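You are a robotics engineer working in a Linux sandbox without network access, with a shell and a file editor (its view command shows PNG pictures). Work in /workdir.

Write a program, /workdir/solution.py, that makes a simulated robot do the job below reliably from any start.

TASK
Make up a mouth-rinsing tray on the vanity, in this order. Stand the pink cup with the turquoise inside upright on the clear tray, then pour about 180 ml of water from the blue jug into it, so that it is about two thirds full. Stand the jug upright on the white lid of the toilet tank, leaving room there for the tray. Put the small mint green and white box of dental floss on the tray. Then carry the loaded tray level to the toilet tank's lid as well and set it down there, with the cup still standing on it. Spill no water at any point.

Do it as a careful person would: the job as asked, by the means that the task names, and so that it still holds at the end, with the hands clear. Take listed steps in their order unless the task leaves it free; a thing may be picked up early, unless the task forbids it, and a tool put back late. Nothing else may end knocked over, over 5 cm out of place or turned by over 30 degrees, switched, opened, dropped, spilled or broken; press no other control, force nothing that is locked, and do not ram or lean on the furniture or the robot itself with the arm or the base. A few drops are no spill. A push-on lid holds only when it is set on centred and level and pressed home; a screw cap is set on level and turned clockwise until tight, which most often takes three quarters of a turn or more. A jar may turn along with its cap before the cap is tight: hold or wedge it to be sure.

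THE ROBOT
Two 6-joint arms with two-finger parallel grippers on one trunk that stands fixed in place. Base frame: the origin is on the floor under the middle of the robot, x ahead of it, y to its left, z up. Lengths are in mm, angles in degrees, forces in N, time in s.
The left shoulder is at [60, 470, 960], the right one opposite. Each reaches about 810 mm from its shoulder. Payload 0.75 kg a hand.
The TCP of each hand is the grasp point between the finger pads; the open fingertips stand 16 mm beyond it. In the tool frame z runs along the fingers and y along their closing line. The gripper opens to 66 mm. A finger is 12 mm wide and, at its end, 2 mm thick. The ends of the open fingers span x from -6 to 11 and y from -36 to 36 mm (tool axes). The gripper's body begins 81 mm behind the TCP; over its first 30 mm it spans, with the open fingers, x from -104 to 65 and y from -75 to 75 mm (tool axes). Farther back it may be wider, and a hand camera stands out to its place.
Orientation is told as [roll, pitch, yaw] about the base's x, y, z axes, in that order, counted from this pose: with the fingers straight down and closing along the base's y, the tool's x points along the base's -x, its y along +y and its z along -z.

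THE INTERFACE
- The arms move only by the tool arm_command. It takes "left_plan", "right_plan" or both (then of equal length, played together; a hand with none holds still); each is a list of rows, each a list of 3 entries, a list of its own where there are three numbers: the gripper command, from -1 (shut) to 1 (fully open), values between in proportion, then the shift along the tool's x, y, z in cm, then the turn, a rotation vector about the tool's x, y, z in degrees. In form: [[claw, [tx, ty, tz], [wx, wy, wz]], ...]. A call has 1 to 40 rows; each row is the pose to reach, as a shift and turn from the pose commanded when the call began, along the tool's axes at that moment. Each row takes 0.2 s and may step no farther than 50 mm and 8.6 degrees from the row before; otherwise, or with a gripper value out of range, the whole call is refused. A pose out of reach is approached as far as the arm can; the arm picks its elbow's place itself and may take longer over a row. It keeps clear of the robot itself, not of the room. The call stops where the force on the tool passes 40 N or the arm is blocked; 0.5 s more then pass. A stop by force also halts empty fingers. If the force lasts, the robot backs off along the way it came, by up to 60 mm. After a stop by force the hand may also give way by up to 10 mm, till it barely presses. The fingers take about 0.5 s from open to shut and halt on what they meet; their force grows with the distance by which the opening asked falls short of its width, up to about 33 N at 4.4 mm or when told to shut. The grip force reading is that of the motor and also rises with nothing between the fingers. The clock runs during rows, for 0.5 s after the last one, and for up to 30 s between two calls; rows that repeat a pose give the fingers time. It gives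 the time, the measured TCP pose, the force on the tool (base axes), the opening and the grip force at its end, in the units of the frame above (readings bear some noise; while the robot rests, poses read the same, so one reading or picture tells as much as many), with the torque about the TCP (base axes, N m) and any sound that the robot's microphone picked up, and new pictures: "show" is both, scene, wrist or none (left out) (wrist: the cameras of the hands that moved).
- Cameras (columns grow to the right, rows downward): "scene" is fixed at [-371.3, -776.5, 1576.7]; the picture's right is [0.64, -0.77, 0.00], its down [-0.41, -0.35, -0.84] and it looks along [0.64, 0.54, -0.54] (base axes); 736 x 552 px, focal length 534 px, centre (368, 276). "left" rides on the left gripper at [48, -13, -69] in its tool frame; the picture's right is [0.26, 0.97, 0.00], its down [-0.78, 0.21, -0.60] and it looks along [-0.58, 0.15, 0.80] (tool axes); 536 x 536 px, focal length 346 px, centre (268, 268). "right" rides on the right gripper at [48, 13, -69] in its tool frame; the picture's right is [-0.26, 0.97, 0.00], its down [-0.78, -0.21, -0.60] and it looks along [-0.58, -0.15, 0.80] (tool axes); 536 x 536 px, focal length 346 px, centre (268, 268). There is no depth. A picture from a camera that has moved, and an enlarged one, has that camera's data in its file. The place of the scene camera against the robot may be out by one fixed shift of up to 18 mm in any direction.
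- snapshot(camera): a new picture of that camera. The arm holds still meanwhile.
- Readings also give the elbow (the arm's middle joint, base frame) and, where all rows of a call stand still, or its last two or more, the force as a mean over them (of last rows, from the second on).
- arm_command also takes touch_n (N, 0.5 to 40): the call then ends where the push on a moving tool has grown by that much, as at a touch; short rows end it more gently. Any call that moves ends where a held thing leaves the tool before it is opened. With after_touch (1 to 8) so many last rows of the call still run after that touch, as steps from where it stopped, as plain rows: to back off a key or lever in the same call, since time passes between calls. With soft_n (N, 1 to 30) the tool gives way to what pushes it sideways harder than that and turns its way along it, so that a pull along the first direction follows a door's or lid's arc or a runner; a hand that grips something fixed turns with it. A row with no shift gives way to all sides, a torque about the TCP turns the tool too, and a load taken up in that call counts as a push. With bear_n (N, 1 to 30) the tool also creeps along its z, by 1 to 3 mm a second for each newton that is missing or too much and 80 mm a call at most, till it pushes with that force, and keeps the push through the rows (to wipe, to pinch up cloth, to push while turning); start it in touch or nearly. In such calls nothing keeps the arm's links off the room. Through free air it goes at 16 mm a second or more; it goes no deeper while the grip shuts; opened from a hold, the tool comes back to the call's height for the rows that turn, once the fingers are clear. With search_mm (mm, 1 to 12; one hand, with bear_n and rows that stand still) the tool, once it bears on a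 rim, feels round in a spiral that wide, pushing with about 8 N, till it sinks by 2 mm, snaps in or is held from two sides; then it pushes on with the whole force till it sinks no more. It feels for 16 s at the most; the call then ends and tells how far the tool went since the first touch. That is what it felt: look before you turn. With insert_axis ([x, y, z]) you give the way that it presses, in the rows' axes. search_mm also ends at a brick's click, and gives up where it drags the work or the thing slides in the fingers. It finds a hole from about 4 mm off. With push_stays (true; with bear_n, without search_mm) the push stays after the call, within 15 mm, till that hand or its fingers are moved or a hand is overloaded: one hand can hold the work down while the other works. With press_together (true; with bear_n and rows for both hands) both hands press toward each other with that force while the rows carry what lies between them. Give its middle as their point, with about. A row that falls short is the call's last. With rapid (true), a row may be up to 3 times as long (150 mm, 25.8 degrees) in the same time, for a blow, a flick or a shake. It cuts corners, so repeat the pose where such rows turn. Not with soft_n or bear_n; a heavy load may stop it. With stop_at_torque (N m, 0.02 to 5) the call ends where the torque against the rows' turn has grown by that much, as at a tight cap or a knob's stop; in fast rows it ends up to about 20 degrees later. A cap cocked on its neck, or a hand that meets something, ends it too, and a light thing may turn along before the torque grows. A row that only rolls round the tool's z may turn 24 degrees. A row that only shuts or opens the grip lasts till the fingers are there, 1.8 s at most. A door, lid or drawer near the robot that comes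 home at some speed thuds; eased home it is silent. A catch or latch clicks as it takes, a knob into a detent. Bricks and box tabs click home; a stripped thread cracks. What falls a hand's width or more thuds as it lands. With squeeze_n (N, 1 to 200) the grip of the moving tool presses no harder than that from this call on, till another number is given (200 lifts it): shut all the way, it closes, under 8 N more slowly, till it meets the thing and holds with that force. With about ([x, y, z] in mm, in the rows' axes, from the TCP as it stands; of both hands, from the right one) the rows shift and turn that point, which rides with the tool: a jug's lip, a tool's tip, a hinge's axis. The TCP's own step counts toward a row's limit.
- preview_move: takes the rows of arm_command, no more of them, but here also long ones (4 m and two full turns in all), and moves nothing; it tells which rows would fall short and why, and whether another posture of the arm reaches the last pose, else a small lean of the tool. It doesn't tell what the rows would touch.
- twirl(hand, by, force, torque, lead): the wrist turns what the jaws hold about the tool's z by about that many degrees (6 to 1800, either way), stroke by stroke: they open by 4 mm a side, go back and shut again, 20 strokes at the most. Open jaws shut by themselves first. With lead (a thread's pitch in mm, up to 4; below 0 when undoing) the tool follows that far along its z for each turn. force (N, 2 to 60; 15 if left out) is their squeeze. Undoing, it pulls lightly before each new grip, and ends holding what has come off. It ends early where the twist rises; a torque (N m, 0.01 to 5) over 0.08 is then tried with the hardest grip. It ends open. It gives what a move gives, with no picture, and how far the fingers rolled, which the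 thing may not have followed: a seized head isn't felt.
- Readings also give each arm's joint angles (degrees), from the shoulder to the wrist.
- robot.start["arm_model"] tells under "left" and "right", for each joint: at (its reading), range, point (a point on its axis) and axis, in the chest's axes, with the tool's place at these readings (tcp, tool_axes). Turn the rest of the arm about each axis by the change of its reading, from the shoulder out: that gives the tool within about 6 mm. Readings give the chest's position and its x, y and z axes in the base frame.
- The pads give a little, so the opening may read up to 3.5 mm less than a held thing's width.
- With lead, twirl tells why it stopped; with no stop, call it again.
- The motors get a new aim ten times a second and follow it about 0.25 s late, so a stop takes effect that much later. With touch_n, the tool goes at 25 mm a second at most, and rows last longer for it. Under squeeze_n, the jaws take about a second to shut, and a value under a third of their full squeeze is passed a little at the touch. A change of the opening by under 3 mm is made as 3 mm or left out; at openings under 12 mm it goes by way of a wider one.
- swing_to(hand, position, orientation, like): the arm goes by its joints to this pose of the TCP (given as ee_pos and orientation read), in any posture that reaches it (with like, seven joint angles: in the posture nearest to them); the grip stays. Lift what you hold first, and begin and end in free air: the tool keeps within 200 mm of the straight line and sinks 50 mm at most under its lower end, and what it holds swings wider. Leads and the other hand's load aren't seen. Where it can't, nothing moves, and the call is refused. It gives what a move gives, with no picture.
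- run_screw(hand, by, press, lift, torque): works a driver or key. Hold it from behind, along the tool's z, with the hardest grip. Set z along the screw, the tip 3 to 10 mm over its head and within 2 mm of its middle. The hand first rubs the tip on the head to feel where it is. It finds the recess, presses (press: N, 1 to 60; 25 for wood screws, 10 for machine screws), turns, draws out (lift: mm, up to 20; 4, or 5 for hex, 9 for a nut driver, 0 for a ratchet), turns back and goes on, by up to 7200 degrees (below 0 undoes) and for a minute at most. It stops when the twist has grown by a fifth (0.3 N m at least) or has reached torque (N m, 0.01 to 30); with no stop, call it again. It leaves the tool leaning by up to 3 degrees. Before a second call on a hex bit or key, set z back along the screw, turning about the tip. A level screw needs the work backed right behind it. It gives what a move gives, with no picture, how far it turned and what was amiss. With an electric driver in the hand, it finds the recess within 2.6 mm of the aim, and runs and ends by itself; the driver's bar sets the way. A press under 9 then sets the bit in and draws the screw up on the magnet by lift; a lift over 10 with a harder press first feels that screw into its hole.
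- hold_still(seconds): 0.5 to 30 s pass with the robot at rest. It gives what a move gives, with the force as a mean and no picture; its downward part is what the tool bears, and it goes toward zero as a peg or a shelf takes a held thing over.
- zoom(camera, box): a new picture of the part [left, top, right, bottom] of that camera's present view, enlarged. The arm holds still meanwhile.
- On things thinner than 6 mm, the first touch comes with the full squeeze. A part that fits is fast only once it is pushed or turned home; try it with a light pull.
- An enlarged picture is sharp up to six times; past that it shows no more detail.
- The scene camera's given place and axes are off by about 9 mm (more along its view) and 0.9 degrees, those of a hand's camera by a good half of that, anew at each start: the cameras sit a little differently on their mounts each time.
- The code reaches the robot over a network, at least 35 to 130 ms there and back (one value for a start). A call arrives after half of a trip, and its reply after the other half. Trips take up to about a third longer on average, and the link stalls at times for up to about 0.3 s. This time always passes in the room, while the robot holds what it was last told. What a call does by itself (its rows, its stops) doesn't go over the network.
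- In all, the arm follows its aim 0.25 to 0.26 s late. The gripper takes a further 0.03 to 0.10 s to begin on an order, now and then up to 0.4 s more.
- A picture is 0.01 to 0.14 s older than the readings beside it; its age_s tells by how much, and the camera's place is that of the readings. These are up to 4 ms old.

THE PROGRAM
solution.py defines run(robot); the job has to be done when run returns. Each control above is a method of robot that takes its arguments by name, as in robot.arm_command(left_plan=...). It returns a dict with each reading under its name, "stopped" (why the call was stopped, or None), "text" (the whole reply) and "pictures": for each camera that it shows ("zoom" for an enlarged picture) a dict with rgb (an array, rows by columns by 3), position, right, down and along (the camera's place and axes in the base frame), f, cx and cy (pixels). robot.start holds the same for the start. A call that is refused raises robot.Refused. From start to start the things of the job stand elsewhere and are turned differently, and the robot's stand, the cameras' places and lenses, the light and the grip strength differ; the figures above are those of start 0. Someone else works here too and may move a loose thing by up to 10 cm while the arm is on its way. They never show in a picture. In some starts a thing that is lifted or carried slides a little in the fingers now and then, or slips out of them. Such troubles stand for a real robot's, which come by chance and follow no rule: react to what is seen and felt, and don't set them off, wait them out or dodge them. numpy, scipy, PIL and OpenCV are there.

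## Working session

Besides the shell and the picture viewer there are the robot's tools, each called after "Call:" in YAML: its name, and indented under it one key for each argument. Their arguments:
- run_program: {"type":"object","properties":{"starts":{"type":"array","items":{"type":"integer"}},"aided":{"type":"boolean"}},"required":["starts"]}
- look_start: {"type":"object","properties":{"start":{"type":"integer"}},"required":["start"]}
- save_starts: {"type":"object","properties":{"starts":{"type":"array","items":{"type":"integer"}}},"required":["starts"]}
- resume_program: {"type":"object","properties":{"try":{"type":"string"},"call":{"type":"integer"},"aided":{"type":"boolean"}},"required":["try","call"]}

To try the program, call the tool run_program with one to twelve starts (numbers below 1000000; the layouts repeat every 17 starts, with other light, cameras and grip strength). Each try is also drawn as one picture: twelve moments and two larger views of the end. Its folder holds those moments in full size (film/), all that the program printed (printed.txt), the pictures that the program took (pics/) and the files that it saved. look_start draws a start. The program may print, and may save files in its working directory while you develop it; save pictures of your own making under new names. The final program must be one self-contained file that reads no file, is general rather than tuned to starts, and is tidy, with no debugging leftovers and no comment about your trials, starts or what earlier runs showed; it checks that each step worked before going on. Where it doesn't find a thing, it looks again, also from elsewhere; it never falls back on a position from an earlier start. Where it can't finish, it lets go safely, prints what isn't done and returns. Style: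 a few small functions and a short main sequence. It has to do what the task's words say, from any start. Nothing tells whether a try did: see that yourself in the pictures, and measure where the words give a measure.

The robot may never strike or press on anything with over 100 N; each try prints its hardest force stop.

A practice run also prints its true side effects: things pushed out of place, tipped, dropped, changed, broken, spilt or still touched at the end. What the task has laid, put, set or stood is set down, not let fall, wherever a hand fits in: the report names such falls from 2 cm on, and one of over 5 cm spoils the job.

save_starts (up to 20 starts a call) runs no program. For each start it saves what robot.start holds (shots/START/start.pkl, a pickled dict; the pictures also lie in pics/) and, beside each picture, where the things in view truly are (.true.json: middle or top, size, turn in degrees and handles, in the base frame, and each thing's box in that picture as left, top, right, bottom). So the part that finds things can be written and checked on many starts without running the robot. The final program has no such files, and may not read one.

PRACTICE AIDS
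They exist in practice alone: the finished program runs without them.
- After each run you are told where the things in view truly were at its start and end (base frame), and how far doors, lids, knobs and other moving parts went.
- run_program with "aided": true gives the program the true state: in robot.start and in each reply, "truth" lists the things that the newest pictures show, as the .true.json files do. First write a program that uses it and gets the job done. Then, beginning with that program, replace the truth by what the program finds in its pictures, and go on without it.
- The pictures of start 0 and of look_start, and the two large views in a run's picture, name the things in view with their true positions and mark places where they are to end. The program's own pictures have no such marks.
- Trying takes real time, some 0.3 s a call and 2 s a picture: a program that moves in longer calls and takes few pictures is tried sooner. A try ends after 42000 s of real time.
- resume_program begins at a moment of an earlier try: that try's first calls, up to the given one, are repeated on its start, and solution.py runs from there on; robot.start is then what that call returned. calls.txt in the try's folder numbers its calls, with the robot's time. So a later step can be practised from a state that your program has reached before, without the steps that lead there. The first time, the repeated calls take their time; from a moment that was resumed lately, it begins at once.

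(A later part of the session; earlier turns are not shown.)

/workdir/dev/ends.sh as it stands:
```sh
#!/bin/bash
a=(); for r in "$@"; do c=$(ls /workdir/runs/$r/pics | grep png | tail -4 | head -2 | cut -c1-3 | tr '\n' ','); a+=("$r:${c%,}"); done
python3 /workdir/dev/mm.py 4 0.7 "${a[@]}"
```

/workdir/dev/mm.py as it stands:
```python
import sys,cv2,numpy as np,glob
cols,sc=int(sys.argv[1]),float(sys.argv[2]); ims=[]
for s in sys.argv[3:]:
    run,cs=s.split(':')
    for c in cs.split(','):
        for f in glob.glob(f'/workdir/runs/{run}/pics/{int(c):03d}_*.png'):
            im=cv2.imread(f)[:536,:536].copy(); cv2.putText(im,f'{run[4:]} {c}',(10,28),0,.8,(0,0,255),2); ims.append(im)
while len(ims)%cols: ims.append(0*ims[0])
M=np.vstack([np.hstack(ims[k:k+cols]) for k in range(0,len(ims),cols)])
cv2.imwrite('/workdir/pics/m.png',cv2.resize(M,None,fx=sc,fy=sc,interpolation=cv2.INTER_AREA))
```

View /workdir/pics/m.png

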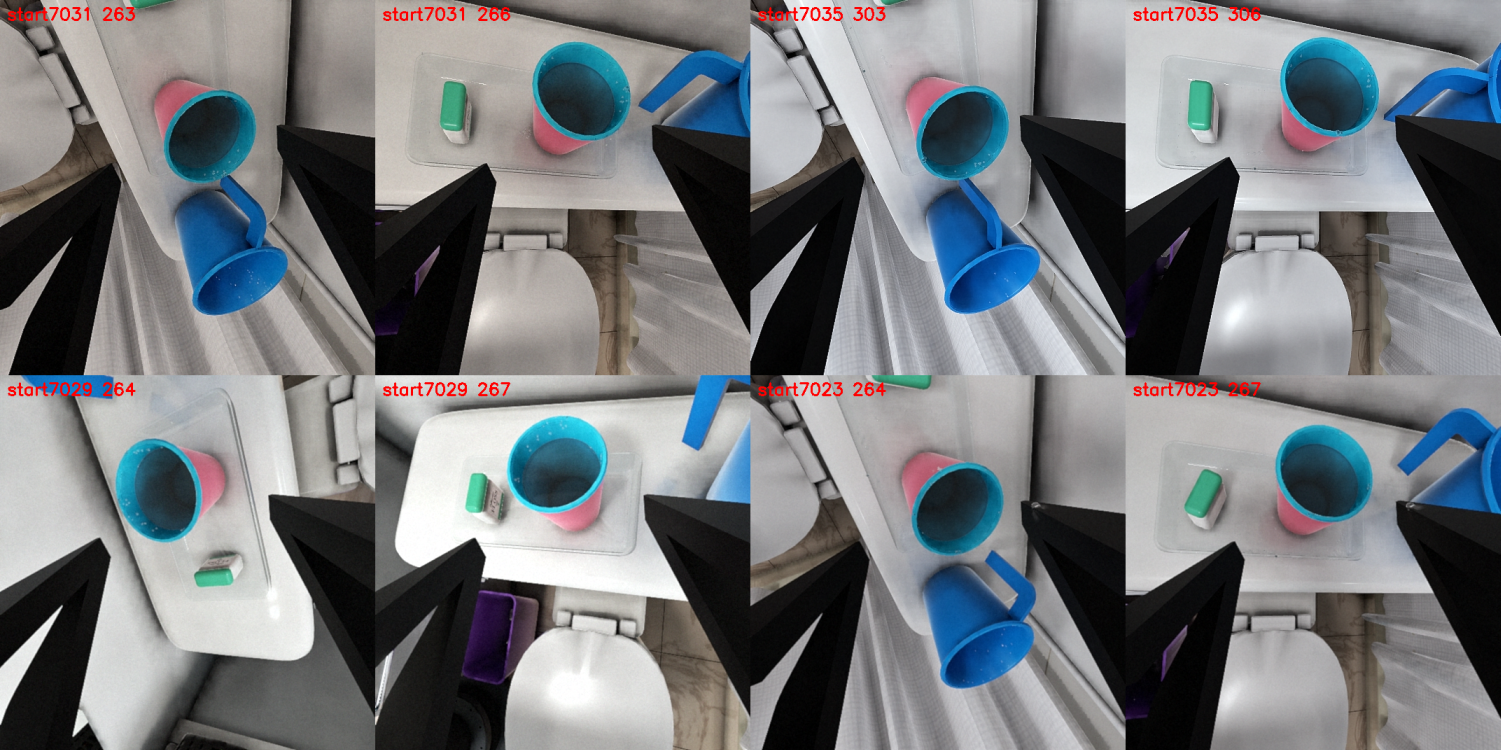

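Call:
run_program:
  starts: [7021,7022,7024,7025,7026,7027]

```text
start 7021: the program ran to its end; ended at 982 s after 339 calls; force stops 0; side effects: none; picture: runs/049_start7021/film.png
truly, at the start (base frame, mm): rinsing cup middle [307.0, 90.0, 825.0], turned 170.0 degrees; clear tray top [330.0, -20.0, 783.0], turned 0.0 degrees; bath jug middle [512.0, -25.0, 843.0], turned -99.0 degrees; toilet tank lid top [676.0, -493.0, 720.0], turned -90.0 degrees; dental floss box middle [232.0, 314.0, 798.0], turned 46.0 degrees; clear tray middle [330.0, -20.0, 794.0], turned 0.0 degrees; floss box lid middle [232.0, 314.0, 822.0], turned to -0.0 degrees (shut 0.0, open 140.0); argan oil bottle cap middle [666.0, -108.0, 941.0], turned -90.0 degrees; nail remover bottle cap middle [656.0, -19.0, 906.0], turned -90.0 degrees; aloe gel bottle cap middle [702.0, -119.0, 967.0], turned -90.0 degrees; tea tree oil bottle cap middle [670.0, -64.0, 924.0], turned -90.0 degrees; serum bottle cap middle [687.0, -22.0, 947.0], turned -90.0 degrees; face wash tube middle [663.0, 42.0, 869.0], turned -98.0 degrees; argan oil bottle middle [666.0, -108.0, 872.0], turned -90.0 degrees; body mist can cap middle [726.0, 55.0, 1011.0], turned -110.0 degrees; body mist can button middle [726.0, 55.0, 1011.0], slid to -0.0 (shut 0.0, open 3.0)
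truly, at the end (base frame, mm): rinsing cup middle [665.0, -469.0, 769.0], turned -2.0 degrees; clear tray top [648.0, -442.0, 723.0], turned -90.0 degrees; bath jug middle [634.0, -669.0, 782.0], turned -139.0 degrees; toilet tank lid top [676.0, -493.0, 720.0], turned -90.0 degrees; dental floss box middle [644.0, -380.0, 742.0], turned -19.0 degrees; clear tray middle [648.0, -442.0, 734.0], turned -90.0 degrees
truly, parts that move: floss box lid turns from 0 (shut) to 140 (open) degrees: -0 at the start, -0 to -0 on the way, -0 at the end; body mist can button slides from 0 (shut) to 3 (open) mm: -0 at the start, -0 to -0 on the way, -0 at the end; soap dispenser pump slides from 0 (shut) to 14 (open) mm: -0 at the start, -0 to -0 on the way, -0 at the end; basin cold tap turns from 0 (shut) to 80 (open) degrees: 0 at the start, 0 to 0 on the way, 0 at the end; basin stopper slides from 0 (shut) to 10 (open) mm: 0 at the start, 0 to 0 on the way, 0 at the end; basin hot tap turns from 0 (shut) to 80 (open) degrees: 0 at the start, 0 to 0 on the way, 0 at the end; flush lever turns from 0 (shut) to 35 (open) degrees: -0 at the start, -0 to -0 on the way, -0 at the end; right tip-out tray turns from 0 (shut) to 42 (open) degrees: -0 at the start, -0 to -0 on the way, -0 at the end
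Trouble: the tray is not to be seen
Trouble: the right arm was stopped: stopped in row 10 (right hand): the held thing left the tool; the commanded pose is now the measured one
Done, with 181 ml in the cup.

start 7022: the program ran to its end; ended at 736 s after 273 calls; force stops 0; side effects: none; picture: runs/049_start7022/film.png
truly, at the start (base frame, mm): rinsing cup middle [313.0, 99.0, 825.0], turned -13.0 degrees; clear tray top [330.0, -20.0, 783.0], turned 0.0 degrees; bath jug middle [500.0, -20.0, 843.0], turned 180.0 degrees; toilet tank lid top [676.0, -493.0, 720.0], turned -90.0 degrees; dental floss box middle [252.0, 318.0, 798.0], turned 123.0 degrees; clear tray middle [330.0, -20.0, 794.0], turned 0.0 degrees; floss box lid middle [252.0, 318.0, 822.0], turned to -0.0 degrees (shut 0.0, open 140.0); argan oil bottle cap middle [666.0, -108.0, 941.0], turned -90.0 degrees; aloe gel bottle cap middle [702.0, -119.0, 967.0], turned -90.0 degrees; tea tree oil bottle cap middle [670.0, -64.0, 924.0], turned -90.0 degrees; argan oil bottle middle [666.0, -108.0, 872.0], turned -90.0 degrees; nail remover bottle cap middle [656.0, -19.0, 906.0], turned -90.0 degrees; serum bottle cap middle [687.0, -21.0, 947.0], turned -90.0 degrees; micellar water bottle cap middle [735.0, -94.0, 975.0], turned -90.0 degrees; aloe gel bottle middle [702.0, -119.0, 880.0], turned -90.0 degrees; tea tree oil bottle middle [670.0, -64.0, 856.0], turned -90.0 degrees
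truly, at the end (base frame, mm): rinsing cup middle [654.0, -481.0, 769.0], turned -83.0 degrees; clear tray top [651.0, -444.0, 723.0], turned -91.0 degrees; bath jug middle [645.0, -635.0, 782.0], turned 109.0 degrees; toilet tank lid top [676.0, -493.0, 720.0], turned -90.0 degrees; dental floss box middle [649.0, -382.0, 742.0], turned -1.0 degrees; clear tray middle [651.0, -444.0, 734.0], turned -91.0 degrees; toothbrush middle [264.0, 637.0, 874.0], turned -166.0 degrees; deodorant stick cap middle [293.0, 692.0, 939.0], turned -40.0 degrees; mouthwash bottle cap middle [475.0, 645.0, 957.0], turned -70.0 degrees; lotion bottle middle [343.0, 654.0, 877.0], turned 125.0 degrees; deodorant stick cap middle [329.0, 717.0, 945.0], turned -28.0 degrees; eye wash bottle middle [405.0, 636.0, 875.0], turned -90.0 degrees; cream tube middle [443.0, 637.0, 878.0], turned -80.0 degrees; body spray cap middle [528.0, 666.0, 1000.0], turned -94.0 degrees; deodorant stick middle [293.0, 692.0, 868.0], turned -40.0 degrees; mouthwash bottle middle [475.0, 645.0, 873.0], turned -70.0 degrees
truly, parts that move: floss box lid turns from 0 (shut) to 140 (open) degrees: -0 at the start, -0 to -0 on the way, -0 at the end; body mist can button slides from 0 (shut) to 3 (open) mm: -0 at the start, -0 to -0 on the way, -0 at the end; basin cold tap turns from 0 (shut) to 80 (open) degrees: 0 at the start, 0 to 0 on the way, 0 at the end; soap dispenser pump slides from 0 (shut) to 14 (open) mm: -0 at the start, -0 to -0 on the way, -0 at the end; pop-up drain rod slides from 0 (shut) to 30 (open) mm: -0 at the start, -0 to -0 on the way, -0 at the end; basin hot tap turns from 0 (shut) to 80 (open) degrees: 0 at the start, 0 to 0 on the way, 0 at the end; basin stopper slides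 from 0 (shut) to 10 (open) mm: 0 at the start, 0 to 0 on the way, 0 at the end; flush lever turns from 0 (shut) to 35 (open) degrees: -0 at the start, -0 to -0 on the way, -0 at the end
Done, with 213 ml in the cup.

start 7024: the program ran to its end; ended at 714 s after 242 calls; force stops 0; side effects: none; picture: runs/049_start7024/film.png
truly, at the start (base frame, mm): rinsing cup middle [271.0, 178.0, 825.0], turned -5.0 degrees; clear tray top [296.0, -46.0, 783.0], turned -179.0 degrees; bath jug middle [500.0, -20.0, 843.0], turned 180.0 degrees; toilet tank lid top [676.0, -493.0, 720.0], turned -90.0 degrees; dental floss box middle [353.0, 105.0, 798.0], turned -122.0 degrees; clear tray middle [296.0, -46.0, 794.0], turned -179.0 degrees; floss box lid middle [353.0, 105.0, 822.0], turned to -0.0 degrees (shut 0.0, open 140.0); argan oil bottle cap middle [666.0, -108.0, 941.0], turned -90.0 degrees; tea tree oil bottle cap middle [670.0, -64.0, 924.0], turned -90.0 degrees; aloe gel bottle cap middle [702.0, -119.0, 967.0], turned -90.0 degrees; nail remover bottle cap middle [656.0, -19.0, 906.0], turned -90.0 degrees; serum bottle cap middle [687.0, -21.0, 947.0], turned -90.0 degrees; argan oil bottle middle [666.0, -108.0, 872.0], turned -90.0 degrees
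truly, at the end (base frame, mm): rinsing cup middle [656.0, -480.0, 769.0], turned -55.0 degrees; clear tray top [653.0, -445.0, 723.0], turned 89.0 degrees; bath jug middle [645.0, -633.0, 782.0], turned 111.0 degrees; dental floss box middle [651.0, -382.0, 742.0], turned -1.0 degrees; clear tray middle [653.0, -445.0, 734.0], turned 89.0 degrees
truly, parts that move: floss box lid turns from 0 (shut) to 140 (open) degrees: -0 at the start, -0 to -0 on the way, -0 at the end; body mist can button slides from 0 (shut) to 3 (open) mm: -0 at the start, -0 to -0 on the way, -0 at the end; basin cold tap turns from 0 (shut) to 80 (open) degrees: 0 at the start, 0 to 0 on the way, 0 at the end; basin stopper slides from 0 (shut) to 10 (open) mm: 0 at the start, 0 to 0 on the way, 0 at the end; soap dispenser pump slides from 0 (shut) to 14 (open) mm: -0 at the start, -0 to -0 on the way, -0 at the end; pop-up drain rod slides from 0 (shut) to 30 (open) mm: -0 at the start, -0 to -0 on the way, -0 at the end; basin hot tap turns from 0 (shut) to 80 (open) degrees: 0 at the start, 0 to 0 on the way, 0 at the end; flush lever turns from 0 (shut) to 35 (open) degrees: -0 at the start, -0 to -0 on the way, -0 at the end
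Done, with 178 ml in the cup.

start 7025: the program ran to its end; ended at 661 s after 236 calls; force stops 0; side effects: none; picture: runs/049_start7025/film.png
truly, at the start (base frame, mm): rinsing cup middle [268.0, 137.0, 825.0], turned -96.0 degrees; clear tray top [330.0, 30.0, 783.0], turned 0.0 degrees; bath jug middle [518.0, 26.0, 843.0], turned 86.0 degrees; toilet tank lid top [676.0, -443.0, 720.0], turned -90.0 degrees; dental floss box middle [312.0, 218.0, 798.0], turned -98.0 degrees; clear tray middle [330.0, 30.0, 794.0], turned 0.0 degrees; floss box lid middle [312.0, 218.0, 822.0], turned to -0.0 degrees (shut 0.0, open 140.0); argan oil bottle cap middle [666.0, -58.0, 941.0], turned -90.0 degrees; aloe gel bottle cap middle [702.0, -69.0, 967.0], turned -90.0 degrees; nail remover bottle cap middle [656.0, 31.0, 906.0], turned -90.0 degrees; tea tree oil bottle cap middle [670.0, -14.0, 924.0], turned -90.0 degrees; argan oil bottle middle [666.0, -58.0, 872.0], turned -90.0 degrees; serum bottle cap middle [687.0, 28.0, 947.0], turned -90.0 degrees
truly, at the end (base frame, mm): rinsing cup middle [651.0, -427.0, 769.0], turned 137.0 degrees; clear tray top [650.0, -391.0, 723.0], turned -89.0 degrees; bath jug middle [660.0, -582.0, 782.0], turned 64.0 degrees; toilet tank lid top [676.0, -443.0, 720.0], turned -90.0 degrees; dental floss box middle [643.0, -329.0, 742.0], turned -177.0 degrees; clear tray middle [650.0, -391.0, 734.0], turned -89.0 degrees
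truly, parts that move: floss box lid turns from 0 (shut) to 140 (open) degrees: -0 at the start, -0 to -0 on the way, -0 at the end; body mist can button slides from 0 (shut) to 3 (open) mm: -0 at the start, -0 to -0 on the way, -0 at the end; basin cold tap turns from 0 (shut) to 80 (open) degrees: 0 at the start, 0 to 0 on the way, 0 at the end; soap dispenser pump slides from 0 (shut) to 14 (open) mm: -0 at the start, -0 to -0 on the way, -0 at the end; pop-up drain rod slides from 0 (shut) to 30 (open) mm: -0 at the start, -0 to -0 on the way, -0 at the end; basin hot tap turns from 0 (shut) to 80 (open) degrees: 0 at the start, 0 to 0 on the way, 0 at the end; basin stopper slides from 0 (shut) to 10 (open) mm: 0 at the start, 0 to 0 on the way, 0 at the end; flush lever turns from 0 (shut) to 35 (open) degrees: -0 at the start, -0 to -0 on the way, -0 at the end
Done, with 179 ml in the cup.

start 7026: the program ran to its end; ended at 663 s after 238 calls; force stops 0; side effects: none; picture: runs/049_start7026/film.png
truly, at the start (base frame, mm): rinsing cup middle [301.0, 124.0, 825.0], turned -164.0 degrees; clear tray top [330.0, -20.0, 783.0], turned 0.0 degrees; bath jug middle [500.0, -20.0, 843.0], turned 180.0 degrees; toilet tank lid top [676.0, -493.0, 720.0], turned -90.0 degrees; dental floss box middle [234.0, 279.0, 798.0], turned 107.0 degrees; clear tray middle [330.0, -20.0, 794.0], turned 0.0 degrees; floss box lid middle [234.0, 279.0, 822.0], turned to -0.0 degrees (shut 0.0, open 140.0); argan oil bottle cap middle [666.0, -108.0, 941.0], turned -90.0 degrees; tea tree oil bottle cap middle [670.0, -64.0, 924.0], turned -90.0 degrees; aloe gel bottle cap middle [702.0, -119.0, 967.0], turned -90.0 degrees; nail remover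 bottle cap middle [656.0, -19.0, 906.0], turned -90.0 degrees; argan oil bottle middle [666.0, -108.0, 872.0], turned -90.0 degrees; serum bottle cap middle [687.0, -21.0, 947.0], turned -90.0 degrees; tea tree oil bottle middle [670.0, -64.0, 856.0], turned -90.0 degrees; micellar water bottle cap middle [735.0, -94.0, 975.0], turned -90.0 degrees; face wash tube middle [663.0, 42.0, 869.0], turned -98.0 degrees
truly, at the end (base frame, mm): rinsing cup middle [652.0, -480.0, 769.0], turned -52.0 degrees; clear tray top [651.0, -441.0, 723.0], turned -89.0 degrees; bath jug middle [649.0, -638.0, 782.0], turned 103.0 degrees; toilet tank lid top [676.0, -493.0, 720.0], turned -90.0 degrees; dental floss box middle [646.0, -380.0, 742.0], turned 2.0 degrees; clear tray middle [651.0, -441.0, 734.0], turned -89.0 degrees
truly, parts that move: floss box lid turns from 0 (shut) to 140 (open) degrees: -0 at the start, -0 to -0 on the way, -0 at the end; body mist can button slides from 0 (shut) to 3 (open) mm: -0 at the start, -0 to -0 on the way, -0 at the end; soap dispenser pump slides from 0 (shut) to 14 (open) mm: -0 at the start, -0 to -0 on the way, -0 at the end; basin cold tap turns from 0 (shut) to 80 (open) degrees: 0 at the start, 0 to 0 on the way, 0 at the end; basin stopper slides from 0 (shut) to 10 (open) mm: 0 at the start, 0 to 0 on the way, 0 at the end; basin hot tap turns from 0 (shut) to 80 (open) degrees: 0 at the start, 0 to 0 on the way, 0 at the end; flush lever turns from 0 (shut) to 35 (open) degrees: -0 at the start, -0 to -0 on the way, -0 at the end
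Done, with 181 ml in the cup.

start 7027: the program ran to its end; ended at 686 s after 235 calls; force stops 0; side effects: none; picture: runs/049_start7027/film.png
truly, at the start (base frame, mm): rinsing cup middle [260.0, 90.0, 825.0], turned -90.0 degrees; clear tray top [330.0, -20.0, 783.0], turned 0.0 degrees; bath jug middle [500.0, -20.0, 843.0], turned 180.0 degrees; toilet tank lid top [676.0, -493.0, 720.0], turned -90.0 degrees; dental floss box middle [228.0, 254.0, 798.0], turned 58.0 degrees; clear tray middle [330.0, -20.0, 794.0], turned 0.0 degrees; floss box lid middle [228.0, 254.0, 822.0], turned to -0.0 degrees (shut 0.0, open 140.0); argan oil bottle cap middle [666.0, -108.0, 941.0], turned -90.0 degrees; aloe gel bottle cap middle [702.0, -119.0, 967.0], turned -90.0 degrees; tea tree oil bottle cap middle [670.0, -64.0, 924.0], turned -90.0 degrees; argan oil bottle middle [666.0, -108.0, 872.0], turned -90.0 degrees; nail remover bottle cap middle [656.0, -19.0, 906.0], turned -90.0 degrees; serum bottle cap middle [687.0, -21.0, 947.0], turned -90.0 degrees; aloe gel bottle middle [702.0, -119.0, 880.0], turned -90.0 degrees; micellar water bottle cap middle [735.0, -94.0, 975.0], turned -90.0 degrees; tea tree oil bottle middle [670.0, -64.0, 856.0], turned -90.0 degrees
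truly, at the end (base frame, mm): rinsing cup middle [656.0, -476.0, 769.0], turned 18.0 degrees; clear tray top [653.0, -441.0, 723.0], turned -90.0 degrees; bath jug middle [647.0, -634.0, 782.0], turned 107.0 degrees; toilet tank lid top [676.0, -493.0, 720.0], turned -90.0 degrees; dental floss box middle [650.0, -379.0, 742.0], turned -179.0 degrees; clear tray middle [653.0, -441.0, 734.0], turned -90.0 degrees
truly, parts that move: floss box lid turns from 0 (shut) to 140 (open) degrees: -0 at the start, -0 to -0 on the way, -0 at the end; basin cold tap turns from 0 (shut) to 80 (open) degrees: 0 at the start, 0 to 0 on the way, 0 at the end; soap dispenser pump slides from 0 (shut) to 14 (open) mm: -0 at the start, -0 to -0 on the way, -0 at the end; basin stopper slides from 0 (shut) to 10 (open) mm: 0 at the start, 0 to 0 on the way, 0 at the end; body mist can button slides from 0 (shut) to 3 (open) mm: -0 at the start, -0 to -0 on the way, -0 at the end; pop-up drain rod slides from 0 (shut) to 30 (open) mm: -0 at the start, -0 to -0 on the way, -0 at the end; basin hot tap turns from 0 (shut) to 80 (open) degrees: 0 at the start, 0 to 0 on the way, 0 at the end; flush lever turns from 0 (shut) to 35 (open) degrees: -0 at the start, -0 to -0 on the way, -0 at the end
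Done, with 192 ml in the cup.
```

Call:
save_starts:
  starts: [7021,7022,7024,7025,7026,7027]

```text
shots/7021: start.pkl, pics/000_scene.true.json, pics/000_right.true.json, pics/000_left.true.json
shots/7022: start.pkl, pics/000_scene.true.json, pics/000_right.true.json, pics/000_left.true.json
shots/7024: start.pkl, pics/000_scene.true.json, pics/000_right.true.json, pics/000_left.true.json
shots/7025: start.pkl, pics/000_scene.true.json, pics/000_right.true.json, pics/000_left.true.json
shots/7026: start.pkl, pics/000_scene.true.json, pics/000_right.true.json, pics/000_left.true.json
shots/7027: start.pkl, pics/000_scene.true.json, pics/000_right.true.json, pics/000_left.true.json
```

```bash
cd /workdir; R="049_start7021 049_start7022 049_start7024 049_start7025 049_start7026 049_start7027"; dev/ends.sh $R; cd dev; for s in audit2 audit track; do echo == $s; timeout 180 python3 $s.py $R 2>&1 | tail -70; done
```

```text
== audit2
049_start7021
 cup [369.9 -11.8] towards -46
  201 cup shift [ 0. -0.] tilt 0 lip err [-1.3 -0.6  9.8] gap 23.5 plan gap 21.3 share 0.94 hb -90.0
  203 cup shift [0.  0.1] tilt 1 lip err [-0.5 -1.1  9. ] gap 22.5 plan gap 21.2 share 0.93 hb -90.0
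  205 cup shift [ 0.1 -0.3] tilt 23 lip err [11.8  2.8 12.5] gap 8.2 plan gap 12.8 share 0.91 hb 
  207 cup shift [-0.3 -0.3] tilt 40 lip err [1.6 0.7 3.2] gap 8.0 plan gap 6.8 share 0.93 hb 
  209 cup shift [-0.3 -0.2] tilt 46 lip err [ 2.1 -0.8 -4.8] gap 1.7 plan gap 6.8 share 0.97 hb 
  211 cup shift [-0.3 -0.3] tilt 46 lip err [ 1.8 -2.  -5.5] gap 1.4 plan gap 6.8 share 0.97 hb 
  221 cup shift [ 0.  -0.3] tilt 26 lip err [-4.3  1.6  2.7] gap 16.1 plan gap 11.4 share 0.26 hb 
049_start7022
 cup [362.4 -12.8] towards 136
  143 cup shift [ 0. -0.] tilt 1 lip err [-2.7  2.3  5.7] gap 23.8 plan gap 21.2 share 0.97 hb -176.0
  145 cup shift [ 0.1 -0.1] tilt 1 lip err [-2.2  2.1  6.8] gap 21.7 plan gap 21.2 share 0.98 hb -174.0
  147 cup shift [-0.1 -0. ] tilt 29 lip err [ 3.2  1.9 11.5] gap 13.7 plan gap 9.9 share 0.99 hb 
  149 cup shift [-0.3  0.2] tilt 41 lip err [-0.4 -0.4  3.4] gap 9.6 plan gap 6.8 share 0.98 hb 
  151 cup shift [-0.1  0.5] tilt 46 lip err [-1.6  0.6 -2. ] gap 6.3 plan gap 6.8 share 0.93 hb 
  153 cup shift [-0.   0.4] tilt 47 lip err [-2.1  1.1 -2.6] gap 6.1 plan gap 6.8 share 0.91 hb 
  159 cup shift [ 0.1 -0.2] tilt 3 lip err [-9.6  1.2 16.8] gap 28.1 plan gap 20.8 share 0.99 hb 178.0
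  163 cup shift [-0.1 -0.1] tilt 4 lip err [-10.9   0.5  10.8] gap 29.8 plan gap 20.6 share 0.98 hb -178.0
  165 cup shift [ 0.1 -0.3] tilt 4 lip err [-10.9   0.3  11. ] gap 29.7 plan gap 20.6 share 1.00 hb -178.0
  167 cup shift [-0.   0.2] tilt 37 lip err [2.4 2.3 7.2] gap 9.9 plan gap 6.9 share 0.95 hb 
  169 cup shift [-0.3  0.4] tilt 46 lip err [ 2.4 -1.3  2.7] gap 7.4 plan gap 6.8 share 0.95 hb 
  172 cup shift [-0.3  0.4] tilt 51 lip err [ 2.5 -2.1 -0.3] gap 5.2 plan gap 6.8 share 0.96 hb 
  174 cup shift [-0.1  0.3] tilt 54 lip err [-1.   1.  -2.2] gap 5.5 plan gap 6.8 share 0.91 hb 
  178 cup shift [ 0.2 -0.4] tilt 1 lip err [-7.1  3.9 14.8] gap 29.8 plan gap 21.1 share 1.00 hb 172.0
 cup [362.3 -13.5] towards 120
  183 cup shift [ 0. -0.] tilt 2 lip err [-6.2  0.6 11.9] gap 28.5 plan gap 21.0 share 0.96 hb 168.0
  185 cup shift [ 0.4 -0.2] tilt 1 lip err [-4.1  1.9 10. ] gap 26.2 plan gap 21.1 share 0.96 hb 168.0
  187 cup shift [0.3 0.3] tilt 35 lip err [ 0.9 -1.3  8.4] gap 11.7 plan gap 7.0 share 0.92 hb 
  189 cup shift [0.2 0.2] tilt 47 lip err [-0.2  0.8  1. ] gap 7.8 plan gap 6.8 share 0.91 hb 
  191 cup shift [ 0.3 -0. ] tilt 53 lip err [-0.8  1.2 -3.5] gap 4.2 plan gap 6.8 share 0.96 hb 
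  193 cup shift [0.3 0.1] tilt 53 lip err [-0.6  0.7 -2.9] gap 4.6 plan gap 6.8 share 0.96 hb 
  200 cup shift [ 0.4 -0. ] tilt 1 lip err [-5.1  2.5  9.5] gap 27.0 plan gap 21.2 share 0.95 hb 168.0
049_start7024
 cup [332.4 -39.5] towards 120
  151 cup shift [-0.  0.] tilt 2 lip err [-1.3  0.8  9.4] gap 23.4 plan gap 21.0 share 0.98 hb 172.0
  153 cup shift [-0.  0.] tilt 2 lip err [-0.2  0.9  9.3] gap 22.3 plan gap 21.1 share 1.00 hb 174.0
  155 cup shift [-0.3  0. ] tilt 26 lip err [ 7.8  0.6 11. ] gap 10.4 plan gap 11.5 share 0.95 hb 
  157 cup shift [-0.3  0.5] tilt 35 lip err [ 5.3 -4.7 -1.3] gap 2.1 plan gap 6.9 share 0.98 hb 
  159 cup shift [-0.2  0.7] tilt 44 lip err [ 2.7 -1.9 -6.3] gap 0.2 plan gap 6.8 share 0.94 hb 
  161 cup shift [-0.1  0.6] tilt 46 lip err [ 1.7 -0.  -7.9] gap -0.4 plan gap 6.8 share 0.94 hb 
  168 cup shift [ 0.3 -0.5] tilt 4 lip err [-3.9  0.6  6.2] gap 25.4 plan gap 20.6 share 0.98 hb 164.0
049_start7025
 cup [367.7  28.1] towards -45
  144 cup shift [-0. -0.] tilt 1 lip err [-2.4  2.1  0.4] gap 23.0 plan gap 21.2 share 0.98 hb 104.0
  146 cup shift [0. 0.] tilt 1 lip err [-1.7  3.3 -0. ] gap 22.5 plan gap 21.1 share 0.99 hb 104.0
  148 cup shift [-0.1 -0.1] tilt 27 lip err [ 4.1  3.4 11.4] gap 13.3 plan gap 10.6 share 0.91 hb 
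  150 cup shift [ 0.2 -0.1] tilt 40 lip err [3.4 0.8 1.3] gap 5.3 plan gap 6.8 share 0.81 hb 
  152 cup shift [ 0.1 -0. ] tilt 47 lip err [ 2.2  0.9 -3.5] gap 2.7 plan gap 6.8 share 0.71 hb 
  154 cup shift [ 0.2 -0.1] tilt 46 lip err [ 0.5 -1.2 -6.4] gap 1.5 plan gap 6.8 share 0.75 hb 
  164 cup shift [-0.2 -0. ] tilt 2 lip err [-4.  -1.1 11.8] gap 24.6 plan gap 21.0 share 0.96 hb 106.0
049_start7026
 cup [367.8 -17.4] towards 149
  144 cup shift [-0.  0.] tilt 5 lip err [-8.   1.8  1.6] gap 24.4 plan gap 20.2 share 0.83 hb 
  146 cup shift [ 0.1 -0.2] tilt 5 lip err [-7.7  1.6  1.4] gap 24.0 plan gap 20.2 share 0.83 hb 
  148 cup shift [ 0.2 -0.1] tilt 27 lip err [ 6.6 -4.2 11.6] gap 11.5 plan gap 10.9 share 0.97 hb 
  150 cup shift [-0.   0.1] tilt 40 lip err [ 0.5  0.7 -2.7] gap 4.5 plan gap 6.8 share 0.97 hb 
  152 cup shift [ 0.1 -0.1] tilt 47 lip err [-1.7 -0.5 -3.7] gap 5.0 plan gap 6.8 share 0.97 hb 
  154 cup shift [ 0.1 -0.2] tilt 47 lip err [-1.3 -0.9 -5.1] gap 3.6 plan gap 6.8 share 0.97 hb 
  164 cup shift [ 0.3 -0.2] tilt 2 lip err [-6.4 -0.8  9.2] gap 28.5 plan gap 20.9 share 0.80 hb -134.0
049_start7027
 cup [370.5 -15.9] towards 135
  145 cup shift [ 0. -0.] tilt 0 lip err [-1.4  1.4  5.4] gap 22.6 plan gap 21.2 share 0.99 hb -180.0
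  147 cup shift [ 0.2 -0.1] tilt 1 lip err [-0.8  1.5  5.2] gap 21.6 plan gap 21.2 share 0.99 hb -180.0
  149 cup shift [-0.2  0.1] tilt 26 lip err [ 6.1 -0.1 16. ] gap 14.2 plan gap 11.1 share 0.99 hb 
  151 cup shift [-0.5  0.4] tilt 41 lip err [-0.3 -0.1  1.1] gap 7.8 plan gap 6.8 share 0.96 hb 
  153 cup shift [-0.4  0.3] tilt 46 lip err [-0.6 -1.6 -0.9] gap 6.5 plan gap 6.8 share 0.95 hb 
  155 cup shift [-0.4  0.3] tilt 47 lip err [-3.2  0.4 -2.2] gap 7.1 plan gap 6.8 share 0.93 hb 
  161 cup shift [ 0.1 -0.2] tilt 1 lip err [-5.1  0.  15.5] gap 27.5 plan gap 21.2 share 0.99 hb 172.0
== audit
049_start7021 | [201, 203, 205, 207, 209, 211, 221] cup [369.9 -11.8] shift [-0.2 -0.2] ml 181.0719125139387 | end ml [185.5 186.3   0.  183.7]
049_start7022 | [159, 163, 165, 167, 169, 172] cup [362.5 -12.5] shift [-0.2 -0.7] ml 128.42078910016718 | [183, 185, 187, 189, 191, 193, 200] cup [362.3 -13.5] shift [-0.2  0.4] ml 212.66009960931734 | end ml [212.7 213.6 212.7 213.6]
049_start7024 | [155, 157, 159, 161, 168] cup [332.6 -39.8] shift [0.2 0.8] ml 177.59002369364092 | end ml [174.1 176.7 175.9   0. ]
049_start7025 | [144, 146, 148, 150, 152, 154, 164] cup [367.7  28.1] shift [-0.1  0.1] ml 179.32771869484137 | end ml [181.9 182.8 181.9   0. ]
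049_start7026 | [144, 146, 148, 150, 152, 154, 164] cup [367.8 -17.4] shift [-0.1  0.4] ml 181.0719125139387 | end ml [182.8 185.5 185.5 183.7]
049_start7027 | [145, 147, 149, 151, 153, 155, 161] cup [370.5 -15.9] shift [0.  0.2] ml 191.67423180460963 | end ml [189.9 190.8 185.5 187.2]
== track
049_start7021 
  [307.  92.] @0.1s: 1l 6l 9l 11l 16l 18l 21l 25r 28r 31r 36r 38r 41r 54r 58r 70l 101r 105r 109l 113l 125r 132l 135l 
  [370. -11.] @367.1s: 160l 163l 167r 170r 172r 176r 178r 189l 196l 201l 203l 205l 207l 221l 223l 257r 260r 275l 278l 283r 286r 288r 292r 294r 
  [361.   0.] @758.6s: 309r 313r 316l 319l 321l 325l 335r 339r 341r 344r
049_start7022 
  [308. 102.] @0.1s: 1l 6l 8l 11l 16l 18l 21l 25r 28r 31r 36r 38r 41r 55r 59r 69l 
  [364. -13.] @232.0s: 100l 103l 106r 110r 112r 118r 122r 125r 143l 145l 147l 149l 151l 153l 159l 163l 165l 167l 169l 172l 174l 178l 183l 185l 187l 189l 191l 193l 200l 202l 236r 239r 256l 259l 263r 266r 268r 272r 274r
049_start7024 
  [271. 179.] @0.1s: 1l 6l 8l 11l 14l 18l 21l 27r 30r 35r 38r 41r 61r 70l 74l 77l 
  [333. -40.] @243.9s: 106l 109l 114r 118r 120r 126r 130r 151l 153l 155l 157l 159l 161l 168l 170l 204r 207r 226l 228l 233r 236r 238r 242r 244r
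049_start7025 
  [270. 135.] @0.1s: 1l 6l 8l 11l 16l 18l 21l 25r 28r 35r 38r 41r 59r 64l 68l 71l 74l 
  [256. 161.] @192.9s: 83r 
  [368.  29.] @227.5s: 100l 104l 108r 111r 114r 116r 120r 133l 144l 146l 148l 150l 152l 154l 164l 166l 193l 202r 205r 222l 225l 229r 233r 235r 238r 240r
049_start7026 
  [300. 122.] @0.1s: 1l 6l 9l 11l 15l 18l 20l 26r 30r 33r 36r 40r 43r 55r 63l 66l 68l 72l 
  [368. -17.] @223.7s: 99l 103l 107r 110r 113r 115r 119r 139l 144l 146l 148l 150l 152l 154l 164l 166l 192l 200r 204r 221l 223l 228r 231r 233r 237r 239r
049_start7027 
  [265.  90.] @0.1s: 1l 6l 9l 14l 16l 19l 22l 26r 29r 32r 37r 39r 42r 60r 67l 71l 74l 
  [371. -16.] @239.8s: 101l 105l 109r 112r 115r 117r 120r 124r 127r 140l 145l 147l 149l 151l 153l 155l 161l 163l 198r 201r 220l 223l 226r 230r 232r 235r 237r
```

View /workdir/pics/m.png

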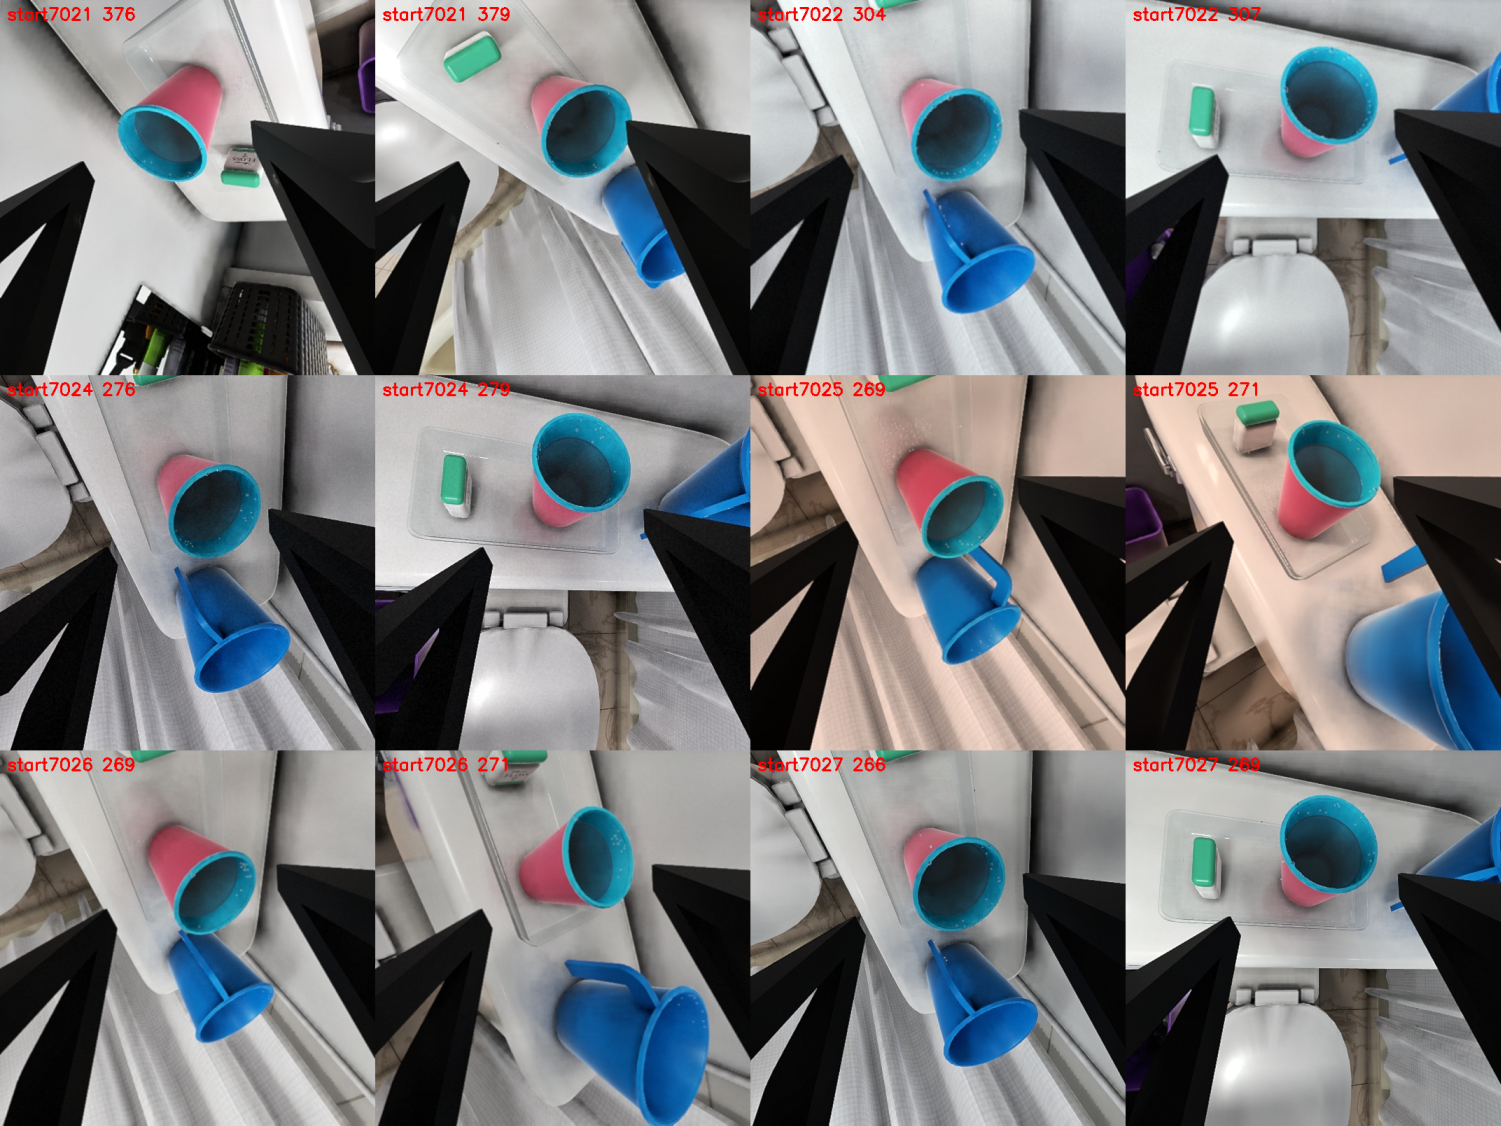

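```bash
cd /workdir; wc src/*; cat build.sh
```

```text
  104   354  2713 src/a_geometry.py
  201  1264 10007 src/b_arm.py
  223  1519 12034 src/c_sight.py
  202  1398 10506 src/d_find.py
  219  1462 11077 src/e_plan.py
  273  1706 13014 src/f_grip.py
   72   527  4020 src/g_pour.py
  214  1086  8921 src/h_job.py
 1508  9316 72292 total
#!/bin/bash
cd /workdir; python3 - <<'P'
import glob
text='\n\n'.join(open(f).read().rstrip('\n')+'\n' for f in sorted(glob.glob('src/*.py')))
open('lib.py','w').write(text)
open('dev/final.py','w').write(''.join(l for l in text.splitlines(True) if not l.strip().startswith("print('")))
P
```

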